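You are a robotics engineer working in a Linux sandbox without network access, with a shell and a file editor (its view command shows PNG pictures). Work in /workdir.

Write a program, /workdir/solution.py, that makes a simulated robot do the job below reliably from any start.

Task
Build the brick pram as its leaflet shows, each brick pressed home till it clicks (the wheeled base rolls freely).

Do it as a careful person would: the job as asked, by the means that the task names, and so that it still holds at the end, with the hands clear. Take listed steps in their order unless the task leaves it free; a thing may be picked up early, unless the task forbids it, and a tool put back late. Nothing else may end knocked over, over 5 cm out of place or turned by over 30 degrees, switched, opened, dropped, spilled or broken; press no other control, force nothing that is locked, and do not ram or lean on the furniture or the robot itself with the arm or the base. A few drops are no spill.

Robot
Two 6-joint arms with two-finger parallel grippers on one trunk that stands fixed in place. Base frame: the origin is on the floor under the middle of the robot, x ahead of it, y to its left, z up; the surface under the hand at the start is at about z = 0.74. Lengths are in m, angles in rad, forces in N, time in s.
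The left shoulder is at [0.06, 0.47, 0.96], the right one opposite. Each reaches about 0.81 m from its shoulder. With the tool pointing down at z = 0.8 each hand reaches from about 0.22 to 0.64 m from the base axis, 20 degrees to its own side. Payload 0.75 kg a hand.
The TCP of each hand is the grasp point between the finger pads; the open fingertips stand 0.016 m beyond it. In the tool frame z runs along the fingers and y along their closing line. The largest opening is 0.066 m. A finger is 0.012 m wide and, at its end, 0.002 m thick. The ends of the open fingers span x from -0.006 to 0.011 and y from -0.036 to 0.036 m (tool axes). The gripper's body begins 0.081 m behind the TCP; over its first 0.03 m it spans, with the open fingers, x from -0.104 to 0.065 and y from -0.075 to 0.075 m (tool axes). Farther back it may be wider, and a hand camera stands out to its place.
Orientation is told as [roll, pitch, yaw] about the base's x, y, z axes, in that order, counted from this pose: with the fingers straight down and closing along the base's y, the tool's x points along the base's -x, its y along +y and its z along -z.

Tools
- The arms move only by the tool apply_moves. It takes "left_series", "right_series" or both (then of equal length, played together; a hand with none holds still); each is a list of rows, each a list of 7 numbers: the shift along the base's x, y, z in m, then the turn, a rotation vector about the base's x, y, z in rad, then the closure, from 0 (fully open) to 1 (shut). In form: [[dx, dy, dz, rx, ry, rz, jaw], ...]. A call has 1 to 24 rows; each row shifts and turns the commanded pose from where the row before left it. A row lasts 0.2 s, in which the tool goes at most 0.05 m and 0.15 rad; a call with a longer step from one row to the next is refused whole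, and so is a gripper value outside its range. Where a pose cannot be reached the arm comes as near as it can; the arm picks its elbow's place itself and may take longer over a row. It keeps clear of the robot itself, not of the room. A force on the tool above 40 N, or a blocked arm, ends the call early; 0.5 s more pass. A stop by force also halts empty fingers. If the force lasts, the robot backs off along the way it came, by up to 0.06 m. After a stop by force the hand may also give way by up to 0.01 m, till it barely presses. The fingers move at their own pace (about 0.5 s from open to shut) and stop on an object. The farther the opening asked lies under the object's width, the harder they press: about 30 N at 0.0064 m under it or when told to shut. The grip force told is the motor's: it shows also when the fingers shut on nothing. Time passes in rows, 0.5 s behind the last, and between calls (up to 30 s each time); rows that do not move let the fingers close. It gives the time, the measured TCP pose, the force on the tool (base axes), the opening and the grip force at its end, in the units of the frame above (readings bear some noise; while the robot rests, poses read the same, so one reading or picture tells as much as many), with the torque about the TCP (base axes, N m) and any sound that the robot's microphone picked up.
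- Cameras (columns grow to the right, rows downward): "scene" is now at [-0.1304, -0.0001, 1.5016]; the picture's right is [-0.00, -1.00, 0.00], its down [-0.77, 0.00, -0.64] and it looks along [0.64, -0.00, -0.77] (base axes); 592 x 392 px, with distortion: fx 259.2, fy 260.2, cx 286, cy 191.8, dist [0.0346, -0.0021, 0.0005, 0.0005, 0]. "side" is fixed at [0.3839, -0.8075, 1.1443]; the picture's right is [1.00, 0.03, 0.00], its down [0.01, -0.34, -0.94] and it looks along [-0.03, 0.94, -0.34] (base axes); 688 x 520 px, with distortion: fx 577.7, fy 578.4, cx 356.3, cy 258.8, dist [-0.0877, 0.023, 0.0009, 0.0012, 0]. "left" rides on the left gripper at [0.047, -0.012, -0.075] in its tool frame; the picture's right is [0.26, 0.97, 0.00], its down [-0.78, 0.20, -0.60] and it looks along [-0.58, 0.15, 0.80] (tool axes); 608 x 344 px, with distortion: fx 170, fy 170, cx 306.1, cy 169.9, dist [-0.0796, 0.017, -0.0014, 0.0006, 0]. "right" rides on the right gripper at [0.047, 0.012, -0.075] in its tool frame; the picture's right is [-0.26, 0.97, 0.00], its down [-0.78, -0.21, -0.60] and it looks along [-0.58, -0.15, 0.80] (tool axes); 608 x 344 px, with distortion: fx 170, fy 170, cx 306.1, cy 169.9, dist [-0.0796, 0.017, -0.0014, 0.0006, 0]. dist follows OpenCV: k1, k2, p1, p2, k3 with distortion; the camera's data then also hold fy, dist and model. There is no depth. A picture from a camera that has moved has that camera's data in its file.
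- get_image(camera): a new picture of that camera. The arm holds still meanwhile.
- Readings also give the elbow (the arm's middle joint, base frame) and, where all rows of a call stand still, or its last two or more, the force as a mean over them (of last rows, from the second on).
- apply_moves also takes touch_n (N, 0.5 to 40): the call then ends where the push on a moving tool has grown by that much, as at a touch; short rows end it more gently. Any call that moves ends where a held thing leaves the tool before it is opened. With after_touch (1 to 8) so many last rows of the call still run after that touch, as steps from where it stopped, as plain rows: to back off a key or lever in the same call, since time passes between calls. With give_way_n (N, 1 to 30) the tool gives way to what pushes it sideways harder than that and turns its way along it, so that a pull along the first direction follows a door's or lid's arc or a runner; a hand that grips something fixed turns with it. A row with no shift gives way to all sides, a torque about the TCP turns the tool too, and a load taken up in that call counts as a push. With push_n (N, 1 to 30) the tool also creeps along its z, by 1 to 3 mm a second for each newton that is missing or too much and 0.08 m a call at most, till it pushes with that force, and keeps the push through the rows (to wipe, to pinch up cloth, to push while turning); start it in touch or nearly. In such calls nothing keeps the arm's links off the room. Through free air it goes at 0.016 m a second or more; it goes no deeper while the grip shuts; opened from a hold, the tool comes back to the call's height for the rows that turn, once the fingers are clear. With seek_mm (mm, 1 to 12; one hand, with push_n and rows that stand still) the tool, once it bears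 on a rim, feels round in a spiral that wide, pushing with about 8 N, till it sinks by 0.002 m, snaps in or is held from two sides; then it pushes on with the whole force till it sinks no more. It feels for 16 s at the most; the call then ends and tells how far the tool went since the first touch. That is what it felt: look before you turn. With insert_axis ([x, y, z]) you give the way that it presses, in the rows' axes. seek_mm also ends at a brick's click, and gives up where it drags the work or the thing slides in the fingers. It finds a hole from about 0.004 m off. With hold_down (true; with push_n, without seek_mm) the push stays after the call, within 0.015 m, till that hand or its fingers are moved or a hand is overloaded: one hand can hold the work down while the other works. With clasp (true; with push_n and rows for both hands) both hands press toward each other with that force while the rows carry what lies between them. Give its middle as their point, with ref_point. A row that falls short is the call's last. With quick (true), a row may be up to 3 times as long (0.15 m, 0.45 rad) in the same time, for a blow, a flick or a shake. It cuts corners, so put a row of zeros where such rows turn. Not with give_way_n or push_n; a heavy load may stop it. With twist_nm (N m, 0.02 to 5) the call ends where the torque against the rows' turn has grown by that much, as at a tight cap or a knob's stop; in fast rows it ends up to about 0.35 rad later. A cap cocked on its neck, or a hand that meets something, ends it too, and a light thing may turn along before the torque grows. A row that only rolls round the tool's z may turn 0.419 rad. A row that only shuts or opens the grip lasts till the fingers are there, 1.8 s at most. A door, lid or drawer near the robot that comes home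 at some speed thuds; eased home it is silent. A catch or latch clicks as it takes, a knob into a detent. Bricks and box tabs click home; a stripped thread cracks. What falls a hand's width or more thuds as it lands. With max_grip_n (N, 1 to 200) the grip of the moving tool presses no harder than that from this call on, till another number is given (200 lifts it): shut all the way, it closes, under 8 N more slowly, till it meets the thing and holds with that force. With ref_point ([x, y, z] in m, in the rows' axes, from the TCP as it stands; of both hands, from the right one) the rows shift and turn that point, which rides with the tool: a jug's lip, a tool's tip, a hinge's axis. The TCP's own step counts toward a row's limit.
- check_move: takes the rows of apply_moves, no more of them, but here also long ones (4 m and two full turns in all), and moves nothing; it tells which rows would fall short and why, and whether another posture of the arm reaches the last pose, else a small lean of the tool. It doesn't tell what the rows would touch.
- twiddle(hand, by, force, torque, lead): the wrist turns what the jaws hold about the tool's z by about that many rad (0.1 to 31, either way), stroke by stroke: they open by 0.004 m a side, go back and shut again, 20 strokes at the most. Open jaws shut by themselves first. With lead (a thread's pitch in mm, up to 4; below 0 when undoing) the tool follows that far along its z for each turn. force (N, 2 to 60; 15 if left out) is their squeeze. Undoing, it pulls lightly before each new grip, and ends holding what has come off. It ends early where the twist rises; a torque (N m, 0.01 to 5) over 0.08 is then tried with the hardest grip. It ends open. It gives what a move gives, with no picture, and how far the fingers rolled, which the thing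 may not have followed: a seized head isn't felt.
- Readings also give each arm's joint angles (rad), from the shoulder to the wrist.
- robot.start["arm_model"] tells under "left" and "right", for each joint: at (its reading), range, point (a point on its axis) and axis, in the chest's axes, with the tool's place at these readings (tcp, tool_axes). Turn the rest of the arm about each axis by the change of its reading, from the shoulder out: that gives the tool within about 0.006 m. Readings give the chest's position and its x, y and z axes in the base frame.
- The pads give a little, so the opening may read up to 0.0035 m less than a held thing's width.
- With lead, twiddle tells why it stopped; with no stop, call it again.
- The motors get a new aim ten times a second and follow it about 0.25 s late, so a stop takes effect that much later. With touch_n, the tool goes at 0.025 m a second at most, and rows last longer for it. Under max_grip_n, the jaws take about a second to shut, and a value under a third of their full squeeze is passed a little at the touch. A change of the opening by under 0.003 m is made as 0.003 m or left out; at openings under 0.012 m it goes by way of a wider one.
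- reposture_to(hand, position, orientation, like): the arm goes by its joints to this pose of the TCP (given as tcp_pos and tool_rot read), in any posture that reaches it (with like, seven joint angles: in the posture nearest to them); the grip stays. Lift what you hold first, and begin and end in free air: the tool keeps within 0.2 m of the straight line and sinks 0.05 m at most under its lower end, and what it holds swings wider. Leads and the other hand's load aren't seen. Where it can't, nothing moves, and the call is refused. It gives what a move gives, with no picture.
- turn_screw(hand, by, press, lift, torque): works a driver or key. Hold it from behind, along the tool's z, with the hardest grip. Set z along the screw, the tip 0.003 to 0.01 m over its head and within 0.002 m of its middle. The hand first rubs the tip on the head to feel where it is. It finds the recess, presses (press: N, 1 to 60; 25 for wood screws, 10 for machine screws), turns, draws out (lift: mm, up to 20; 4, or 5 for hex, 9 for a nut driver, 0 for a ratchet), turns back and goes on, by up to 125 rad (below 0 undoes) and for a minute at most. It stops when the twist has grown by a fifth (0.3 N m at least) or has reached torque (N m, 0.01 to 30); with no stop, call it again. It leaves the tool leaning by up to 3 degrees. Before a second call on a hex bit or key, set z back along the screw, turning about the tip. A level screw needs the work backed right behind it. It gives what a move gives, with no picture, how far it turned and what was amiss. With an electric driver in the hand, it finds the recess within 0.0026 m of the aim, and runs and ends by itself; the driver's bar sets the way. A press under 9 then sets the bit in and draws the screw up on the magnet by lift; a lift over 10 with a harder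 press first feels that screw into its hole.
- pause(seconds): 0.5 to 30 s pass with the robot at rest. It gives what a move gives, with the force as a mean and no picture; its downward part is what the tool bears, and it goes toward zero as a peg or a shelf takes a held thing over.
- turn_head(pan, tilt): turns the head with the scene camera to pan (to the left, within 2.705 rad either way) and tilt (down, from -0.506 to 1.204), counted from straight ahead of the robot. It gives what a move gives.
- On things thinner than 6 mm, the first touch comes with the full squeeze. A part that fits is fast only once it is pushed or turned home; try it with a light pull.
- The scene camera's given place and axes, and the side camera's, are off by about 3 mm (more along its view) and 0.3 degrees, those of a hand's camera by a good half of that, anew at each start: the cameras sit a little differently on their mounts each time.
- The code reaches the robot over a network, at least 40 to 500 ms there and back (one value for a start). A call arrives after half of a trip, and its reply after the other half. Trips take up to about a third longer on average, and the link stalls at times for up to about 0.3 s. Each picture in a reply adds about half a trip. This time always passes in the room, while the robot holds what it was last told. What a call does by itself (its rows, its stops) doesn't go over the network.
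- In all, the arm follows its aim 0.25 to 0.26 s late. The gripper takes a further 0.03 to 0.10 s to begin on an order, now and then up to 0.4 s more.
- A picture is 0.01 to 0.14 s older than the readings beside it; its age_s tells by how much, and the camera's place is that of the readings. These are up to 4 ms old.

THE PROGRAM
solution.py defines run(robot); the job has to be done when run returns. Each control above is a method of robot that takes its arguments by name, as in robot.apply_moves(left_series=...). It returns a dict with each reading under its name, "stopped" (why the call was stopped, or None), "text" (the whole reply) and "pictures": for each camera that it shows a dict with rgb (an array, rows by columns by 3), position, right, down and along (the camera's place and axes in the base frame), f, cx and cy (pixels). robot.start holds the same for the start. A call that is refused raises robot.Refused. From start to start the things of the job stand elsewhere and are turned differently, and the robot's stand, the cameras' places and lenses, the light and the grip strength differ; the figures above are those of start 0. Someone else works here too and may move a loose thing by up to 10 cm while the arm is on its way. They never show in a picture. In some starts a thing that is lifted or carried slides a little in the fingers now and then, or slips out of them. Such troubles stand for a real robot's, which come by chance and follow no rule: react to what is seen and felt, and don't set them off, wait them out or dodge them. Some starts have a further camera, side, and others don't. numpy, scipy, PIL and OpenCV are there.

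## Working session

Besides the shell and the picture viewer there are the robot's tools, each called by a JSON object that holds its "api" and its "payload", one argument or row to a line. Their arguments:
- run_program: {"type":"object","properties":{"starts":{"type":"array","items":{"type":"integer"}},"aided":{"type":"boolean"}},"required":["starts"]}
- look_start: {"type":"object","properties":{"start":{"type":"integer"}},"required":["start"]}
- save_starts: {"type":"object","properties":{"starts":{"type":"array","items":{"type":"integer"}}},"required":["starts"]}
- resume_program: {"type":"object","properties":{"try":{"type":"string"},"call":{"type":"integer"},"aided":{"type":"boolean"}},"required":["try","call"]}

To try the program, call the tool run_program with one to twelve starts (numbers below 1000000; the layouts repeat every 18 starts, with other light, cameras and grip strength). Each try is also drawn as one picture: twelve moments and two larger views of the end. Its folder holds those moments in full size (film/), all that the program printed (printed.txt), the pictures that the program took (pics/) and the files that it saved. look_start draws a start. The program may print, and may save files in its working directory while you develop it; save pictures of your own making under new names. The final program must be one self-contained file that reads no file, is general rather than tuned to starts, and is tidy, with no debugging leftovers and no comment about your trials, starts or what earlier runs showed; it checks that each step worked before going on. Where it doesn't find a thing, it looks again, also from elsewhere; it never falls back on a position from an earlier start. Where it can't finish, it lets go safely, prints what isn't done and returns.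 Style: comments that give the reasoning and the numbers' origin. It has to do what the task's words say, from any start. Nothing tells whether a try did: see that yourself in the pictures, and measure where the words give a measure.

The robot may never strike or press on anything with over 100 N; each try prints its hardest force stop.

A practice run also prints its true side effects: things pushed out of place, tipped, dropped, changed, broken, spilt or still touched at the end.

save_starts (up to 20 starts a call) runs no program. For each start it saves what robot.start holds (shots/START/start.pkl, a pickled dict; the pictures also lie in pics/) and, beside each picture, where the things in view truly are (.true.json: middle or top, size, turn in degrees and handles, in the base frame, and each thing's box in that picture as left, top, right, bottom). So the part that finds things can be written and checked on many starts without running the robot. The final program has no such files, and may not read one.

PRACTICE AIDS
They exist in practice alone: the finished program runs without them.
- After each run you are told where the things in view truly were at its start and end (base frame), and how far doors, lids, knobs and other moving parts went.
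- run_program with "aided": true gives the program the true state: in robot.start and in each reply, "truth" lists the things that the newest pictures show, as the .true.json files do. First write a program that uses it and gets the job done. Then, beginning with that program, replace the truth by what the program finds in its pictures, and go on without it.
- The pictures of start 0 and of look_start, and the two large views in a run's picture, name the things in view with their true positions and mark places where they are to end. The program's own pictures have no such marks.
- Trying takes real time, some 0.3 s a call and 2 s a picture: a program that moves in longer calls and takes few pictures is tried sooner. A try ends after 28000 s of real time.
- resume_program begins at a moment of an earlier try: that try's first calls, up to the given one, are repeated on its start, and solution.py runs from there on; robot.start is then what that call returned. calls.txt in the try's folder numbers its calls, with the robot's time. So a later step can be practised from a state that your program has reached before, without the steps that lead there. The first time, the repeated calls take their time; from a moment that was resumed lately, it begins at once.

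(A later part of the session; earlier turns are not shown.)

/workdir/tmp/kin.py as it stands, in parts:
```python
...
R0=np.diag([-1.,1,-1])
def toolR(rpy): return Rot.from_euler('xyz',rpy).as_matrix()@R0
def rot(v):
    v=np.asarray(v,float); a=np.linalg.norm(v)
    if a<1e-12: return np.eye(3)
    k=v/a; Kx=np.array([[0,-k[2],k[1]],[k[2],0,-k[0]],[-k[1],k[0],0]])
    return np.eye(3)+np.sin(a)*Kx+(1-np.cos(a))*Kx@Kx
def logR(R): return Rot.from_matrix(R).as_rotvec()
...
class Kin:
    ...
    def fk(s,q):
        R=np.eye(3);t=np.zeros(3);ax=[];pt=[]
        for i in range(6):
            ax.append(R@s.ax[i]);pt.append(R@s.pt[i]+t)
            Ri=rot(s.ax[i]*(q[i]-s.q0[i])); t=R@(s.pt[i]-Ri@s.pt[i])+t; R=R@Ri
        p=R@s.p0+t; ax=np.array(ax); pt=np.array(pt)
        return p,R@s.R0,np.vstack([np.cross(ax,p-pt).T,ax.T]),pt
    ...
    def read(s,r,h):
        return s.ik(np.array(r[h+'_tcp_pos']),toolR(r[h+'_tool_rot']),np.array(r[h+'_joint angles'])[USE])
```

{"api": "run_program", "payload": {
  "starts": [0,1],
  "aided": true
}}

```text
start 0: the program ran to its end; ended at 113 s after 73 calls; force stops 0; side effects: none; picture: runs/007_start0/film.png
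truly, at the start (base frame, m): dark grey wheeled base middle [0.416, 0.023, 0.767], turned 2.0 degrees; blue two-by-four brick middle [0.403, -0.299, 0.761], turned 98.0 degrees; white two-by-four brick middle [0.327, 0.243, 0.761], turned 92.0 degrees; blue two-by-four brick middle [0.391, 0.215, 0.761], turned 94.0 degrees; white two-by-two brick middle [0.389, 0.363, 0.761], turned 95.0 degrees; pink two-by-two building plate middle [0.394, 0.296, 0.754], turned 87.0 degrees; blue one-by-four brick middle [0.423, -0.217, 0.761], turned 138.0 degrees; blue one-by-four brick middle [0.279, -0.152, 0.761], turned 92.0 degrees; red two-by-four brick middle [0.406, -0.145, 0.761], turned 93.0 degrees; red two-by-four brick middle [0.326, 0.342, 0.761], turned 93.0 degrees; red two-by-four sloped brick middle [0.338, -0.15, 0.761], turned 3.0 degrees; yellow round brick middle [0.269, 0.369, 0.761], turned -90.0 degrees; yellow round brick middle [0.276, -0.222, 0.761], turned 115.0 degrees; yellow one-by-four brick middle [0.27, 0.192, 0.761], turned 92.0 degrees; black one-by-four building plate middle [0.269, 0.293, 0.754], turned -90.0 degrees; toy wheel middle [0.381, 0.063, 0.763], turned to 0.0 degrees (shut 0.0, open 360.0)
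truly, at the end (base frame, m): dark grey wheeled base middle [0.416, 0.023, 0.767], turned 2.0 degrees; blue two-by-four brick middle [0.403, -0.299, 0.761], turned 98.0 degrees; white two-by-four brick middle [0.327, 0.243, 0.761], turned 92.0 degrees; blue two-by-four brick middle [0.391, 0.215, 0.761], turned 94.0 degrees; white two-by-two brick middle [0.389, 0.363, 0.761], turned 95.0 degrees; pink two-by-two building plate middle [0.394, 0.296, 0.754], turned 87.0 degrees; blue one-by-four brick middle [0.423, -0.217, 0.761], turned 138.0 degrees; blue one-by-four brick middle [0.279, -0.152, 0.761], turned 92.0 degrees; red two-by-four brick middle [0.406, -0.145, 0.761], turned 93.0 degrees; red two-by-four brick middle [0.326, 0.342, 0.761], turned 93.0 degrees; red two-by-four sloped brick middle [0.338, -0.15, 0.761], turned 3.0 degrees; yellow round brick middle [0.269, 0.369, 0.761], turned -90.0 degrees; yellow round brick middle [0.276, -0.222, 0.761], turned 115.0 degrees; yellow one-by-four brick middle [0.27, 0.192, 0.761], turned 92.0 degrees; black one-by-four building plate middle [0.269, 0.293, 0.754], turned -90.0 degrees; toy wheel middle [0.381, 0.063, 0.763], turned to 0.0 degrees (shut 0.0, open 360.0)
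truly, parts that move: toy wheel turns from 0 (shut) to 360 (open) degrees: 0 at the start, 0 to 0 on the way, 0 at the end
76.05580186843872

start 1: the program ran to its end; ended at 113 s after 73 calls; force stops 0; side effects: none; picture: runs/007_start1/film.png
truly, at the start (base frame, m): dark grey wheeled base middle [0.458, -0.028, 0.767], turned 1.0 degrees; blue two-by-four brick middle [0.407, -0.316, 0.761], turned 146.0 degrees; white two-by-four brick middle [0.371, 0.193, 0.761], turned 92.0 degrees; blue two-by-four brick middle [0.436, 0.164, 0.761], turned 94.0 degrees; white two-by-two brick middle [0.436, 0.312, 0.761], turned 94.0 degrees; pink two-by-two building plate middle [0.44, 0.245, 0.754], turned 87.0 degrees; blue one-by-four brick middle [0.321, -0.298, 0.761], turned 88.0 degrees; blue one-by-four brick middle [0.319, -0.202, 0.761], turned 92.0 degrees; red two-by-four brick middle [0.446, -0.196, 0.761], turned 92.0 degrees; red two-by-four brick middle [0.372, 0.292, 0.761], turned 92.0 degrees; red two-by-four sloped brick middle [0.378, -0.2, 0.761], turned 2.0 degrees; yellow round brick middle [0.315, 0.32, 0.761], turned -90.0 degrees; yellow round brick middle [0.321, -0.371, 0.761], turned 93.0 degrees; yellow one-by-four brick middle [0.314, 0.142, 0.761], turned 91.0 degrees; black one-by-four building plate middle [0.315, 0.244, 0.754], turned -91.0 degrees; toy wheel middle [0.424, 0.012, 0.763], turned to 0.0 degrees (shut 0.0, open 360.0)
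truly, at the end (base frame, m): dark grey wheeled base middle [0.458, -0.028, 0.767], turned 1.0 degrees; blue two-by-four brick middle [0.407, -0.316, 0.761], turned 146.0 degrees; white two-by-four brick middle [0.371, 0.193, 0.761], turned 92.0 degrees; blue two-by-four brick middle [0.436, 0.164, 0.761], turned 94.0 degrees; white two-by-two brick middle [0.436, 0.312, 0.761], turned 94.0 degrees; pink two-by-two building plate middle [0.44, 0.245, 0.754], turned 87.0 degrees; blue one-by-four brick middle [0.321, -0.298, 0.761], turned 88.0 degrees; blue one-by-four brick middle [0.319, -0.202, 0.761], turned 92.0 degrees; red two-by-four brick middle [0.446, -0.196, 0.761], turned 92.0 degrees; red two-by-four brick middle [0.372, 0.292, 0.761], turned 92.0 degrees; red two-by-four sloped brick middle [0.378, -0.2, 0.761], turned 2.0 degrees; yellow round brick middle [0.315, 0.32, 0.761], turned -90.0 degrees; yellow round brick middle [0.321, -0.371, 0.761], turned 93.0 degrees; yellow one-by-four brick middle [0.314, 0.142, 0.761], turned 91.0 degrees; black one-by-four building plate middle [0.315, 0.244, 0.754], turned -91.0 degrees; toy wheel middle [0.425, -0.069, 0.763], turned to 0.0 degrees (shut 0.0, open 360.0)
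truly, parts that move: toy wheel turns from 0 (shut) to 360 (open) degrees: 0 at the start, 0 to 0 on the way, 0 at the end
74.60255908966064
```

```bash
cd /workdir; cat > tmp/an.py <<'E'
import sys,pickle,glob; sys.path.insert(0,'/workdir/tmp')
from kin import *
import cv2
np.set_printoptions(precision=0,suppress=True,linewidth=250)
W=450;Hh=220
im=np.full((Hh*6,W*4,3),255,np.uint8)
c=0
for run in sorted(glob.glob('runs/*'))[-2:]:
  st,log,q0=pickle.load(open(run+'/log.pkl','rb'))
  for h in ('left','right'):
    k=Kin(st,h)
    got=np.array([k.read(r,h)-q0[h] for t,dq,r in log])*1e3; cm=np.array([dq for t,dq,r in log])*1e3
    for j in range(6):
        for a,col in((cm,(0,0,255)),(got,(0,0,0))):
            pts=np.c_[c*W+np.arange(len(a))*6+5,j*Hh+Hh-50-np.where(np.arange(len(a))>50,a[:,j]*1.8,a[:,j]*4)].astype(np.int32)
            cv2.polylines(im,[pts],False,col,1,cv2.LINE_AA)
            for p in pts: cv2.circle(im,tuple(map(int,p)),1,col,-1)
    c+=1
cv2.imwrite('tmp/a.png',im)
E
python3 tmp/an.py
```

```text
(no output)
```

View /workdir/tmp/a.png

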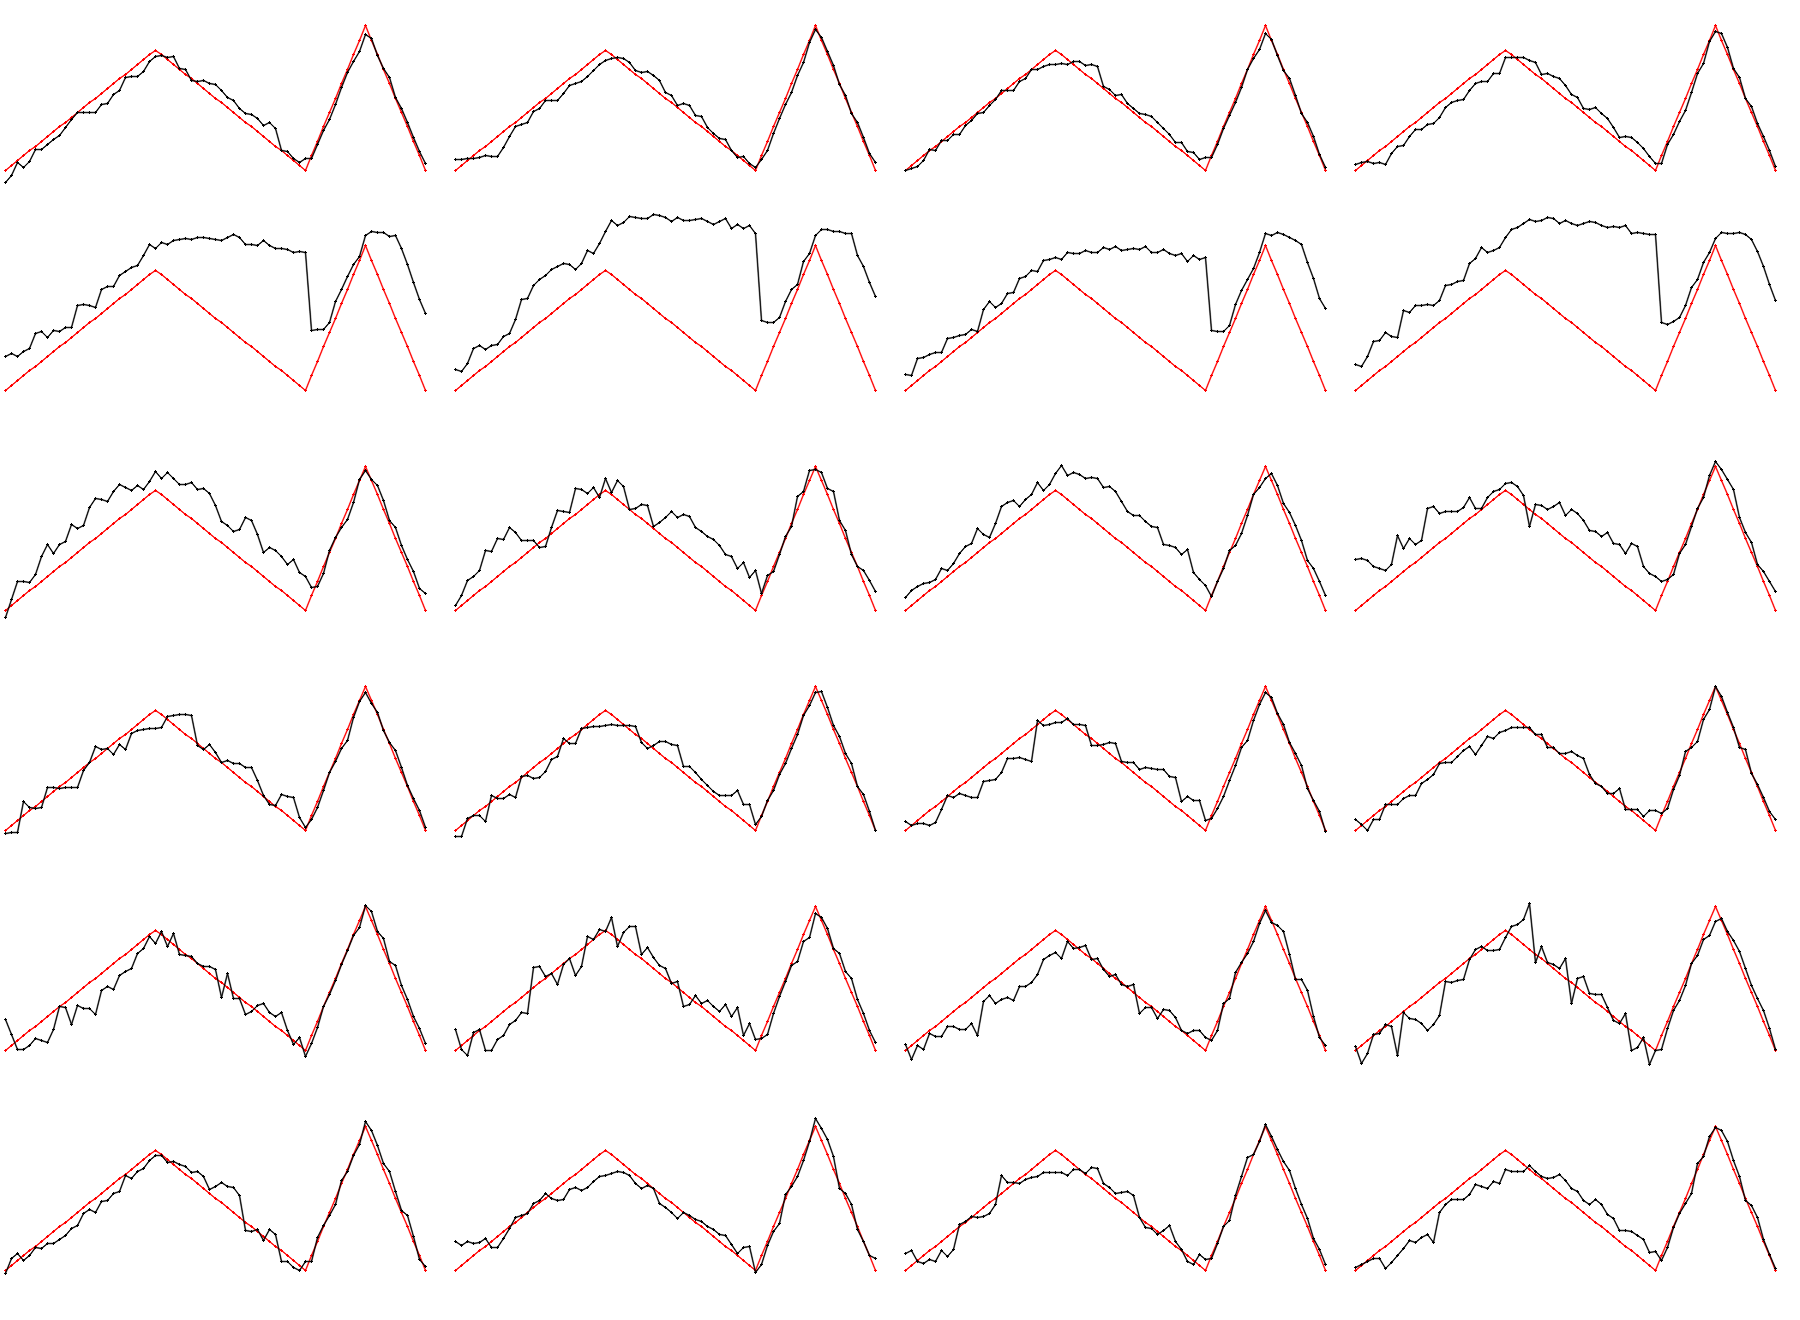

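```bash
cd /workdir; cat > tmp/arm.py <<'E'
import pickle,time
from kin import *
np.set_printoptions(precision=1,suppress=True,linewidth=200)
LAG=np.array([[.003,-.007,-.002,.003,.005,.004],[-.003,-.046,-.011,-.003,-.004,-.004]])
def yawR(y): return rot([0,0,y])@R0
class Arm:
    def __init__(s,robot,h,log):
        s.robot=robot;s.h=h;s.k=Kin(robot.start,h);s.log=log
        s.take(robot.start); s.aim=s.q.copy(); s.jaw=0.; s.lag=LAG.copy()
    def take(s,r):
        s.r=r;h=s.h;s.p=np.array(r[h+'_tcp_pos']);s.R=toolR(r[h+'_tool_rot']);s.q=s.k.read(r,h)
    def send(s,rows,**kw):
        for i in range(0,len(rows),24):
            r=s.robot.apply_moves(**{s.h+'_series':rows[i:i+24]},**kw); s.take(r); s.log.append(('move',s.h,r))
            ex=[l for l in r['text'].split('\n') if not l.startswith(('left_','right_','chest','head','clock','left joints','right joints'))]
            if ex: print('   !!',ex)
            if r['stopped']: s.aim=s.q.copy(); break
        return r
    def goq(s,q,v=0.04,hold=0,n=1,**kw):
        p,R=s.k.fk(q)[:2]; p0,Ra=s.k.fk(s.aim)[:2]; rv=logR(R@Ra.T); d=p-p0
        n=int(max(n,np.ceil(max(np.linalg.norm(d)/v,np.linalg.norm(rv)/0.14))))
        s.aim=q.copy()
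        return s.send([list(d/n)+list(rv/n)+[s.jaw]]*n+[[0]*6+[s.jaw]]*hold,**kw)
    def ik(s,p,R):
        q=s.q.copy(); rv=logR(R@s.R.T)
        for t in np.linspace(0,1,6)[1:]: q=s.k.ik(s.p+t*(p-s.p),rot(rv*t)@s.R,q)
        return q
    def go(s,p,R,tol=None,n=6,v=0.04,**kw):
        p=np.array(p,float); qt=s.ik(p,R)
        for i in range(n):
            e=qt-s.q; side=(e<0).astype(int); L=s.lag[side,range(6)]
            act=np.abs(e)>np.array([.0007,.002,.001,.002,.002,.003])
            s.goq(np.where(act,qt+L,s.aim),v=v,**kw)
            if s.r['stopped']: break
            e2=qt-s.q
            if np.abs(e).max()<0.1: s.lag[side,range(6)]+=np.where(act,0.5*e2,0)
            d=(s.p-p)*1e3
            if tol is None or (np.hypot(*d[:2])<tol and abs(d[2])<2*tol): break
        if tol: print('   go',i+1,d,logR(s.R@R.T)*57.3)
    def grip(s,c,n=4,**kw):
        s.jaw=c; return s.send([[0]*6+[c]]*n,**kw)
    def pic(s,cam=None,tag=''):
        r=s.robot.get_image(camera=cam or s.h); s.log.append(('pic',tag,r)); return r
def thing(r,name,near):
    T=[t for t in r['truth'] if t['name']==name]
    return min(T,key=lambda t:np.linalg.norm(np.array(t['centre'])[:2]-near[:2]))
def show(t): return t['centre'],t['yaw'],t['tilt']
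E
cat > solution.py <<'E'
import sys; sys.path.insert(0,'/workdir/tmp')
from arm import *
def run(robot):
    log=[]; a=Arm(robot,'left',log); b=Arm(robot,'right',log); st=robot.start
    try:
        b.go([0.3,-0.3,1.0],R0)
        t=thing(st,'blue two-by-four brick',np.array([.4,.2])); c=np.array(t['centre'])
        R=yawR(np.radians(t['yaw']))
        for z in(0.88,0.82,0.795):
            a.go([c[0],c[1],z],R,tol=1.5); a.pic(tag='over')
        a.go([c[0],c[1],0.773],R,tol=1.,v=0.01); a.pic(tag='at')
        r=a.grip(1); print(r['left_width'],r['left_gripper_force']); r=a.pic(tag='held'); print(show(thing(r,t['name'],c)))
        a.go([c[0],c[1],0.84],R); r=a.pic(tag='lift'); print(a.p*1e3,show(thing(r,t['name'],c)))
        bs=thing(st,'dark grey wheeled base',c); bc=np.array(bs['centre'])
        R=yawR(np.radians(bs['yaw']+90)); p=np.array([bc[0],bc[1],0.84])
        for z in (0.84,0.825,0.815,0.815):
            p[2]=z
            a.go(p,R,tol=0.7); r=a.pic(tag='hover'); tt=thing(r,t['name'],bc); print(a.p*1e3,show(tt))
            p[:2]=a.p[:2]+bc[:2]-tt['centre'][:2]
            R=rot([0,0,np.radians(bs['yaw']+90-tt['yaw'])])@a.R
        a.pic('side'); a.pic('scene')
        for i in range(14):
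            p[2]-=0.002; a.go(p,R,v=0.002,hold=2); r=a.r
            print(i,len(log),a.p*1e3,r['left_mean force'],show(thing(r,t['name'],bc)),show(thing(r,bs['name'],bc)))
            if r['left_mean force'][2]>25 or 'click' in r['text']: break
        a.pic(tag='pressed'); a.pic('side')
    finally:
        pickle.dump((st,log),open('log.pkl','wb'))
E
```

```text
(no output)
```

{"api": "run_program", "payload": {
  "starts": [0],
  "aided": true
}}

```text
start 0: the program ran to its end; ended at 82 s after 63 calls; force stops 0; side effects: pram is still touched; picture: runs/008_start0/film.png
truly, at the start (base frame, m): dark grey wheeled base middle [0.416, 0.023, 0.767], turned 2.0 degrees; blue two-by-four brick middle [0.403, -0.299, 0.761], turned 98.0 degrees; white two-by-four brick middle [0.327, 0.243, 0.761], turned 92.0 degrees; blue two-by-four brick middle [0.391, 0.215, 0.761], turned 94.0 degrees; white two-by-two brick middle [0.389, 0.363, 0.761], turned 95.0 degrees; pink two-by-two building plate middle [0.394, 0.296, 0.754], turned 87.0 degrees; blue one-by-four brick middle [0.423, -0.217, 0.761], turned 138.0 degrees; blue one-by-four brick middle [0.279, -0.152, 0.761], turned 92.0 degrees; red two-by-four brick middle [0.406, -0.145, 0.761], turned 93.0 degrees; red two-by-four brick middle [0.326, 0.342, 0.761], turned 93.0 degrees; red two-by-four sloped brick middle [0.338, -0.15, 0.761], turned 3.0 degrees; yellow round brick middle [0.269, 0.369, 0.761], turned -90.0 degrees; yellow round brick middle [0.276, -0.222, 0.761], turned 115.0 degrees; yellow one-by-four brick middle [0.27, 0.192, 0.761], turned 92.0 degrees; black one-by-four building plate middle [0.269, 0.293, 0.754], turned -90.0 degrees; toy wheel middle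 [0.381, 0.063, 0.763], turned to 0.0 degrees (shut 0.0, open 360.0)
truly, at the end (base frame, m): dark grey wheeled base middle [0.421, 0.023, 0.767], turned 2.0 degrees; blue two-by-four brick middle [0.403, -0.299, 0.761], turned 98.0 degrees; white two-by-four brick middle [0.327, 0.243, 0.761], turned 92.0 degrees; blue two-by-four brick middle [0.422, 0.022, 0.797], turned 91.0 degrees; white two-by-two brick middle [0.389, 0.363, 0.761], turned 95.0 degrees; pink two-by-two building plate middle [0.394, 0.296, 0.754], turned 87.0 degrees; blue one-by-four brick middle [0.423, -0.218, 0.761], turned 138.0 degrees; blue one-by-four brick middle [0.279, -0.152, 0.761], turned 92.0 degrees; red two-by-four brick middle [0.406, -0.145, 0.761], turned 93.0 degrees; red two-by-four brick middle [0.326, 0.342, 0.761], turned 93.0 degrees; red two-by-four sloped brick middle [0.338, -0.15, 0.761], turned 3.0 degrees; yellow round brick middle [0.269, 0.369, 0.761], turned -90.0 degrees; yellow round brick middle [0.276, -0.222, 0.761], turned 115.0 degrees; yellow one-by-four brick middle [0.27, 0.192, 0.761], turned 92.0 degrees; black one-by-four building plate middle [0.269, 0.293, 0.754], turned -90.0 degrees; toy wheel middle [0.455, -0.016, 0.763], turned to 21.1 degrees (shut 0.0, open 360.0)
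truly, parts that move: toy wheel turns from 0 (shut) to 360 (open) degrees: 0 at the start, 0 to 21.1 on the way, 21.1 at the end
   go 4 [-0.3 -0.1  2.8] [ 0.2 -0.2  0. ]
   go 3 [-0.6 -0.5  0. ] [ 0.  -0.2  0. ]
   go 1 [ 0.  -0.8  0.9] [ 0.  -0.1  0. ]
   go 6 [ 0.   0.  -0.4] [-0.   0.2 -0.1]
0.0308 29.9
([0.391, 0.215, 0.761], 94.0, 0)
[392.5 212.5 850.6] ([0.394, 0.214, 0.839], 94.0, 1)
   go 6 [ 1.2  2.4 -5.4] [ 0.7 -0.3 -0.3]
[417.2  25.4 834.6] ([0.419, 0.027, 0.822], 93.0, 2)
   go 6 [0.8 0.2 2.1] [-0.1  0.1  0.1]
[415.   21.6 827.1] ([0.417, 0.023, 0.815], 92.0, 2)
   go 6 [ 0.2 -0.5  2.7] [-0.1 -0.2 -0. ]
[414.2  21.1 817.7] ([0.416, 0.023, 0.805], 92.0, 2)
   go 3 [ 0.4 -0.2  0.2] [-0.1  0.1  0. ]
[414.6  20.9 815.2] ([0.416, 0.022, 0.802], 92.0, 2)
0 51 [414.7  20.8 816. ] [2.49, -3.52, -1.42] ([0.416, 0.022, 0.803], 92.0, 2) ([0.416, 0.023, 0.767], 2.0, 0)
1 52 [415.7  23.  809.8] [-2.04, 2.19, 1.7] ([0.417, 0.024, 0.797], 91.0, 2) ([0.416, 0.023, 0.767], 2.0, 0)
2 53 [414.9  20.7 810.1] [-4.55, 6.68, 0.43] ([0.417, 0.022, 0.797], 92.0, 2) ([0.416, 0.023, 0.767], 2.0, 0)
3 54 [415.9  20.7 809.8] [3.92, -5.54, 9.86] ([0.418, 0.022, 0.797], 91.0, 2) ([0.417, 0.023, 0.767], 2.0, 0)
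4 55 [416.4  20.7 809.8] [2.54, -3.47, 10.98] ([0.418, 0.022, 0.797], 91.0, 2) ([0.417, 0.023, 0.767], 2.0, 0)
5 56 [416.8  20.8 809.7] [4.35, -4.53, 13.8] ([0.418, 0.022, 0.797], 91.0, 2) ([0.418, 0.023, 0.767], 2.0, 0)
6 57 [416.5  20.8 809.6] [1.85, -1.14, 15.02] ([0.418, 0.022, 0.797], 91.0, 2) ([0.417, 0.023, 0.767], 2.0, 0)
7 58 [417.9  20.7 809.6] [-2.7, 7.16, 16.55] ([0.42, 0.022, 0.797], 91.0, 2) ([0.419, 0.023, 0.767], 2.0, 0)
8 59 [419.6  20.7 809.4] [2.93, 0.77, 23.72] ([0.421, 0.022, 0.797], 91.0, 2) ([0.42, 0.023, 0.767], 2.0, 0)
9 60 [419.2  20.3 808.4] [-2.74, 7.09, 24.89] ([0.421, 0.022, 0.797], 91.0, 0) ([0.42, 0.023, 0.767], 2.0, 0)
10 61 [420.5  20.2 807.9] [2.61, 2.31, 34.19] ([0.422, 0.022, 0.797], 91.0, 0) ([0.421, 0.023, 0.767], 2.0, 0)
```

```bash
cd /workdir; cat > tmp/sheet.py <<'E'
import sys,glob,cv2,numpy as np
run=sys.argv[1] if len(sys.argv)>1 and sys.argv[1]!='-' else sorted(glob.glob('runs/*'))[-1]
pat=sys.argv[2] if len(sys.argv)>2 else '*'
a,b=(int(sys.argv[3]),int(sys.argv[4])) if len(sys.argv)>4 else (0,12)
F=[f for f in sorted(glob.glob(run+'/pics/'+pat+'.png'),key=lambda f:int(f.split('/')[-1].split('_')[0])) if '/000_' not in f][a:b]
ims=[]
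for f in F:
    im=cv2.imread(f); im=cv2.resize(im,(608,344)); cv2.putText(im,f.split('/')[-1],(5,20),0,0.6,(0,255,255),2); ims.append(im)
while len(ims)%3: ims.append(ims[0]*0)
cv2.imwrite('tmp/a.png',np.vstack([np.hstack(ims[i:i+3]) for i in range(0,len(ims),3)]))
E
python3 tmp/sheet.py - '*left'; cat $(ls -d runs/* | tail -1)/printed.txt
```

```text
   go 4 [-0.3 -0.1  2.8] [ 0.2 -0.2  0. ]
   go 3 [-0.6 -0.5  0. ] [ 0.  -0.2  0. ]
   go 1 [ 0.  -0.8  0.9] [ 0.  -0.1  0. ]
   go 6 [ 0.   0.  -0.4] [-0.   0.2 -0.1]
0.0308 29.9
([0.391, 0.215, 0.761], 94.0, 0)
[392.5 212.5 850.6] ([0.394, 0.214, 0.839], 94.0, 1)
   go 6 [ 1.2  2.4 -5.4] [ 0.7 -0.3 -0.3]
[417.2  25.4 834.6] ([0.419, 0.027, 0.822], 93.0, 2)
   go 6 [0.8 0.2 2.1] [-0.1  0.1  0.1]
[415.   21.6 827.1] ([0.417, 0.023, 0.815], 92.0, 2)
   go 6 [ 0.2 -0.5  2.7] [-0.1 -0.2 -0. ]
[414.2  21.1 817.7] ([0.416, 0.023, 0.805], 92.0, 2)
   go 3 [ 0.4 -0.2  0.2] [-0.1  0.1  0. ]
[414.6  20.9 815.2] ([0.416, 0.022, 0.802], 92.0, 2)
0 51 [414.7  20.8 816. ] [2.49, -3.52, -1.42] ([0.416, 0.022, 0.803], 92.0, 2) ([0.416, 0.023, 0.767], 2.0, 0)
1 52 [415.7  23.  809.8] [-2.04, 2.19, 1.7] ([0.417, 0.024, 0.797], 91.0, 2) ([0.416, 0.023, 0.767], 2.0, 0)
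2 53 [414.9  20.7 810.1] [-4.55, 6.68, 0.43] ([0.417, 0.022, 0.797], 92.0, 2) ([0.416, 0.023, 0.767], 2.0, 0)
3 54 [415.9  20.7 809.8] [3.92, -5.54, 9.86] ([0.418, 0.022, 0.797], 91.0, 2) ([0.417, 0.023, 0.767], 2.0, 0)
4 55 [416.4  20.7 809.8] [2.54, -3.47, 10.98] ([0.418, 0.022, 0.797], 91.0, 2) ([0.417, 0.023, 0.767], 2.0, 0)
5 56 [416.8  20.8 809.7] [4.35, -4.53, 13.8] ([0.418, 0.022, 0.797], 91.0, 2) ([0.418, 0.023, 0.767], 2.0, 0)
6 57 [416.5  20.8 809.6] [1.85, -1.14, 15.02] ([0.418, 0.022, 0.797], 91.0, 2) ([0.417, 0.023, 0.767], 2.0, 0)
7 58 [417.9  20.7 809.6] [-2.7, 7.16, 16.55] ([0.42, 0.022, 0.797], 91.0, 2) ([0.419, 0.023, 0.767], 2.0, 0)
8 59 [419.6  20.7 809.4] [2.93, 0.77, 23.72] ([0.421, 0.022, 0.797], 91.0, 2) ([0.42, 0.023, 0.767], 2.0, 0)
9 60 [419.2  20.3 808.4] [-2.74, 7.09, 24.89] ([0.421, 0.022, 0.797], 91.0, 0) ([0.42, 0.023, 0.767], 2.0, 0)
10 61 [420.5  20.2 807.9] [2.61, 2.31, 34.19] ([0.422, 0.022, 0.797], 91.0, 0) ([0.421, 0.023, 0.767], 2.0, 0)
```

View /workdir/tmp/a.png

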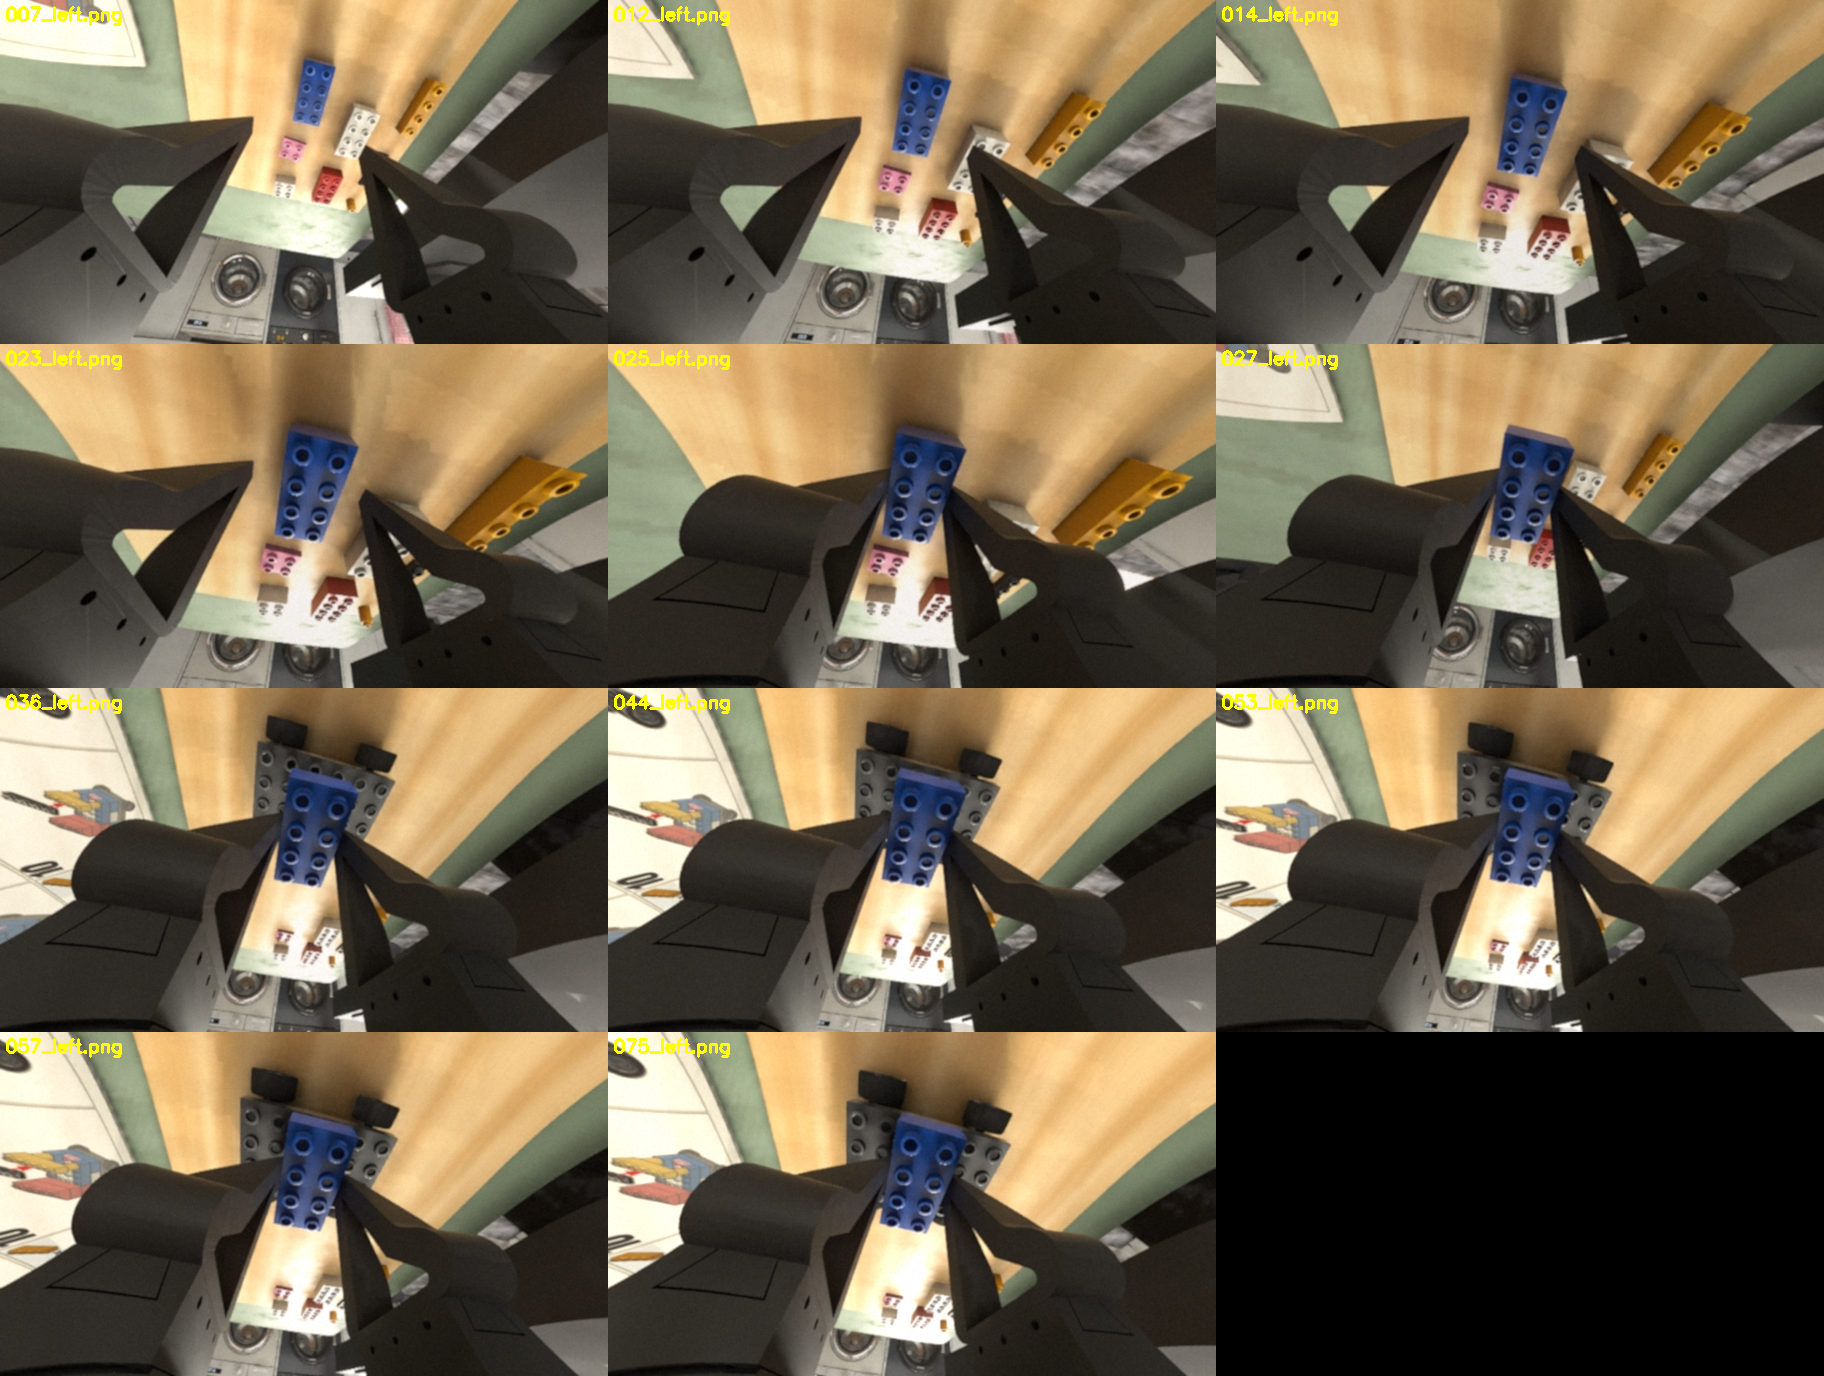

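```bash
cd /workdir; sed -n 46,54p runs/008_start0/calls.txt; cat > solution.py <<'E'
import sys; sys.path.insert(0,'/workdir/tmp')
from arm import *
def run(robot):
    st=robot.start
    print(st.keys())
    def rep(r):
        print([l for l in r['text'].split('\n') if not l.startswith(('right','chest','head','left_j','left_e','left j'))])
        print([(t['name'],show(t)) for t in r['truth'] if abs(t['centre'][1])<0.05])
    rep(st)
    r=robot.apply_moves(left_series=[[0]*6+[1]]*5,push_n=20,seek_mm=3); rep(r)
    robot.get_image(camera='left');robot.get_image(camera='side')
    r=robot.apply_moves(left_series=[[0]*6+[1]]*5); rep(r)
E
```

```text
46 53.4 s apply_moves
47 54.5 s apply_moves
48 55.1 s get_image
49 55.6 s get_image
50 56.2 s get_image
51 58.0 s apply_moves
52 62.4 s apply_moves
53 64.3 s apply_moves
54 66.2 s apply_moves
```

{"api": "resume_program", "payload": {
  "try": "runs/008_start0",
  "call": 51,
  "aided": true
}}

```text
start 0: the program crashed; ended at 58 s after 0 calls; force stops 0; side effects: pram is still touched; picture: runs/009_start0/film.png
truly, at the start (base frame, m): dark grey wheeled base middle [0.416, 0.023, 0.767], turned 2.0 degrees; blue two-by-four brick middle [0.403, -0.299, 0.761], turned 98.0 degrees; white two-by-four brick middle [0.327, 0.243, 0.761], turned 92.0 degrees; blue two-by-four brick middle [0.391, 0.215, 0.761], turned 94.0 degrees; white two-by-two brick middle [0.389, 0.363, 0.761], turned 95.0 degrees; pink two-by-two building plate middle [0.394, 0.296, 0.754], turned 87.0 degrees; blue one-by-four brick middle [0.423, -0.217, 0.761], turned 138.0 degrees; blue one-by-four brick middle [0.279, -0.152, 0.761], turned 92.0 degrees; red two-by-four brick middle [0.406, -0.145, 0.761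], turned 93.0 degrees; red two-by-four brick middle [0.326, 0.342, 0.761], turned 93.0 degrees; red two-by-four sloped brick middle [0.338, -0.15, 0.761], turned 3.0 degrees; yellow round brick middle [0.269, 0.369, 0.761], turned -90.0 degrees; yellow round brick middle [0.276, -0.222, 0.761], turned 115.0 degrees; yellow one-by-four brick middle [0.27, 0.192, 0.761], turned 92.0 degrees; black one-by-four building plate middle [0.269, 0.293, 0.754], turned -90.0 degrees; toy wheel middle [0.381, 0.063, 0.763], turned to 0.0 degrees (shut 0.0, open 360.0)
truly, at the end (base frame, m): dark grey wheeled base middle [0.416, 0.023, 0.767], turned 2.0 degrees; blue two-by-four brick middle [0.403, -0.299, 0.761], turned 98.0 degrees; white two-by-four brick middle [0.327, 0.243, 0.761], turned 92.0 degrees; blue two-by-four brick middle [0.416, 0.022, 0.803], turned 92.0 degrees; white two-by-two brick middle [0.389, 0.363, 0.761], turned 95.0 degrees; pink two-by-two building plate middle [0.394, 0.296, 0.754], turned 87.0 degrees; blue one-by-four brick middle [0.423, -0.217, 0.761], turned 138.0 degrees; blue one-by-four brick middle [0.279, -0.152, 0.761], turned 92.0 degrees; red two-by-four brick middle [0.406, -0.145, 0.761], turned 93.0 degrees; red two-by-four brick middle [0.326, 0.342, 0.761], turned 93.0 degrees; red two-by-four sloped brick middle [0.338, -0.15, 0.761], turned 3.0 degrees; yellow round brick middle [0.269, 0.369, 0.761], turned -90.0 degrees; yellow round brick middle [0.276, -0.222, 0.761], turned 115.0 degrees; yellow one-by-four brick middle [0.27, 0.192, 0.761], turned 92.0 degrees; black one-by-four building plate middle [0.269, 0.293, 0.754], turned -90.0 degrees; toy wheel middle [0.45, -0.016, 0.763], turned to 0.4 degrees (shut 0.0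, open 360.0)
truly, parts that move: toy wheel turns from 0 (shut) to 360 (open) degrees: 0 at the start, 0 to 0.4 on the way, 0.4 at the end
dict_keys(['stopped', 'text', 'clock', 'left_tcp_pos', 'left_tool_rot', 'left_ft_force', 'left_mean force', 'left_moment', 'left_width', 'left_gripper_force', 'left_joint angles', 'left_elbow', 'right_tcp_pos', 'right_tool_rot', 'right_ft_force', 'right_mean force', 'right_moment', 'right_width', 'right_gripper_force', 'right_joint angles', 'right_elbow', "left joints allow a turn about the tool's z of", 'chest position', 'chest axes', 'head pan, tilt', 'truth', 'pictures', 'arm_model'])
['clock: 58.0', 'left_tcp_pos: [0.4148, 0.0206, 0.816]', 'left_tool_rot: [-0.01, -0.005, 1.585]', 'left_ft_force: [2.1, -3.6, -1.1]', 'left_mean force: [2.09, -3.14, -1.37]', 'left_moment: [0.07, 0.06, -0.03]', 'left_width: 0.0308', 'left_gripper_force: 29.9']
Traceback (most recent call last):
  File "solution.py", line 9, in run
    rep(st)
    ~~~^^^^
  File "solution.py", line 8, in rep
    print([(t['name'],show(t)) for t in r['truth'] if abs(t['centre'][1])<0.05])
                      ~~~~^^^
  File "/workdir/tmp/arm.py", line 47, in show
    def show(t): return t['centre'],t['yaw'],t['tilt']
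                                    ~^^^^^^^
KeyError: 'yaw'
```

```bash
cd /workdir; sed -i "s/def show(t): return.*/def show(t): return t['centre'],t.get('yaw'),t.get('tilt')/" tmp/arm.py
```

```text
(no output)
```

{"api": "resume_program", "payload": {
  "try": "runs/008_start0",
  "call": 51,
  "aided": true
}}

```text
start 0: the program ran to its end; ended at 71 s after 4 calls; force stops 0; side effects: pram is still touched; picture: runs/010_start0/film.png
truly, at the start (base frame, m): dark grey wheeled base middle [0.416, 0.023, 0.767], turned 2.0 degrees; blue two-by-four brick middle [0.403, -0.299, 0.761], turned 98.0 degrees; white two-by-four brick middle [0.327, 0.243, 0.761], turned 92.0 degrees; blue two-by-four brick middle [0.391, 0.215, 0.761], turned 94.0 degrees; white two-by-two brick middle [0.389, 0.363, 0.761], turned 95.0 degrees; pink two-by-two building plate middle [0.394, 0.296, 0.754], turned 87.0 degrees; blue one-by-four brick middle [0.423, -0.217, 0.761], turned 138.0 degrees; blue one-by-four brick middle [0.279, -0.152, 0.761], turned 92.0 degrees; red two-by-four brick middle [0.406, -0.145, 0.761], turned 93.0 degrees; red two-by-four brick middle [0.326, 0.342, 0.761], turned 93.0 degrees; red two-by-four sloped brick middle [0.338, -0.15, 0.761], turned 3.0 degrees; yellow round brick middle [0.269, 0.369, 0.761], turned -90.0 degrees; yellow round brick middle [0.276, -0.222, 0.761], turned 115.0 degrees; yellow one-by-four brick middle [0.27, 0.192, 0.761], turned 92.0 degrees; black one-by-four building plate middle [0.269, 0.293, 0.754], turned -90.0 degrees; toy wheel middle [0.381, 0.063, 0.763], turned to 0.0 degrees (shut 0.0, open 360.0)
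truly, at the end (base frame, m): dark grey wheeled base middle [0.426, 0.024, 0.767], turned 2.0 degrees; blue two-by-four brick middle [0.403, -0.299, 0.761], turned 98.0 degrees; white two-by-four brick middle [0.327, 0.243, 0.761], turned 92.0 degrees; blue two-by-four brick middle [0.43, 0.016, 0.798], turned 91.0 degrees; white two-by-two brick middle [0.389, 0.363, 0.761], turned 95.0 degrees; pink two-by-two building plate middle [0.394, 0.296, 0.754], turned 87.0 degrees; blue one-by-four brick middle [0.423, -0.218, 0.761], turned 138.0 degrees; blue one-by-four brick middle [0.279, -0.152, 0.761], turned 92.0 degrees; red two-by-four brick middle [0.406, -0.145, 0.761], turned 93.0 degrees; red two-by-four brick middle [0.326, 0.342, 0.761], turned 93.0 degrees; red two-by-four sloped brick middle [0.338, -0.15, 0.761], turned 3.0 degrees; yellow round brick middle [0.269, 0.369, 0.761], turned -90.0 degrees; yellow round brick middle [0.276, -0.222, 0.761], turned 115.0 degrees; yellow one-by-four brick middle [0.27, 0.192, 0.761], turned 92.0 degrees; black one-by-four building plate middle [0.269, 0.293, 0.754], turned -90.0 degrees; toy wheel middle [0.46, -0.016, 0.763], turned to 42.6 degrees (shut 0.0, open 360.0)
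truly, parts that move: toy wheel turns from 0 (shut) to 360 (open) degrees: 0 at the start, 0 to 43.2 on the way, 42.6 at the end
dict_keys(['stopped', 'text', 'clock', 'left_tcp_pos', 'left_tool_rot', 'left_ft_force', 'left_mean force', 'left_moment', 'left_width', 'left_gripper_force', 'left_joint angles', 'left_elbow', 'right_tcp_pos', 'right_tool_rot', 'right_ft_force', 'right_mean force', 'right_moment', 'right_width', 'right_gripper_force', 'right_joint angles', 'right_elbow', "left joints allow a turn about the tool's z of", 'chest position', 'chest axes', 'head pan, tilt', 'truth', 'pictures', 'arm_model'])
['clock: 58.0', 'left_tcp_pos: [0.4148, 0.0206, 0.816]', 'left_tool_rot: [-0.01, -0.005, 1.585]', 'left_ft_force: [2.1, -3.6, -1.1]', 'left_mean force: [2.09, -3.14, -1.37]', 'left_moment: [0.07, 0.06, -0.03]', 'left_width: 0.0308', 'left_gripper_force: 29.9']
[('dark grey wheeled base', ([0.416, 0.023, 0.767], 2.0, 0)), ('blue two-by-four brick', ([0.416, 0.022, 0.803], 92.0, 2)), ('toy wheel', ([0.45, -0.016, 0.763], None, None))]
['clock: 68.0', 'left_tcp_pos: [0.4285, 0.0152, 0.8104]', 'left_tool_rot: [-0.044, 0.032, 1.59]', 'left_ft_force: [-3.7, 7.2, 9.0]', 'left_mean force: [0.82, -0.39, 8.33]', 'left_moment: [-0.13, 0.12, -0.03]', 'left_width: 0.0304', 'left_gripper_force: 30.1', 'the left tool went since the first touch: [0.0074, -0.0001, -0.0008]']
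[('dark grey wheeled base', ([0.426, 0.024, 0.767], 2.0, 0)), ('blue two-by-four brick', ([0.431, 0.016, 0.798], 91.0, 4)), ('toy wheel', ([0.46, -0.016, 0.763], None, None))]
['clock: 71.2', 'left_tcp_pos: [0.4283, 0.0148, 0.8104]', 'left_tool_rot: [-0.044, 0.032, 1.59]', 'left_ft_force: [-2.6, 7.0, 10.1]', 'left_mean force: [-2.66, 6.41, 9.47]', 'left_moment: [-0.12, 0.14, -0.04]', 'left_width: 0.0304', 'left_gripper_force: 30.1']
[('dark grey wheeled base', ([0.426, 0.024, 0.767], 2.0, 0)), ('blue two-by-four brick', ([0.43, 0.016, 0.798], 91.0, 4)), ('toy wheel', ([0.46, -0.016, 0.763], None, None))]
```

```bash
cd /workdir; python3 -c "
import cv2,numpy as np
a=cv2.imread('runs/008_start0/pics/036_left.png')[10:215,235:415]
b=cv2.imread('runs/008_start0/pics/057_left.png')[10:215,235:415]
g=lambda x:(255*(cv2.resize(x,None,fx=5,fy=5,interpolation=cv2.INTER_CUBIC)/255.)**0.6).astype(np.uint8)
cv2.imwrite('tmp/a.png',np.hstack([g(a),g(b)]))
import glob
F=sorted(glob.glob('runs/008_start0/pics/*side.png'))
cv2.imwrite('tmp/b.png',np.hstack([g(cv2.imread(f)[170:345,335:455]) for f in F]))
"
```

```text
(no output)
```

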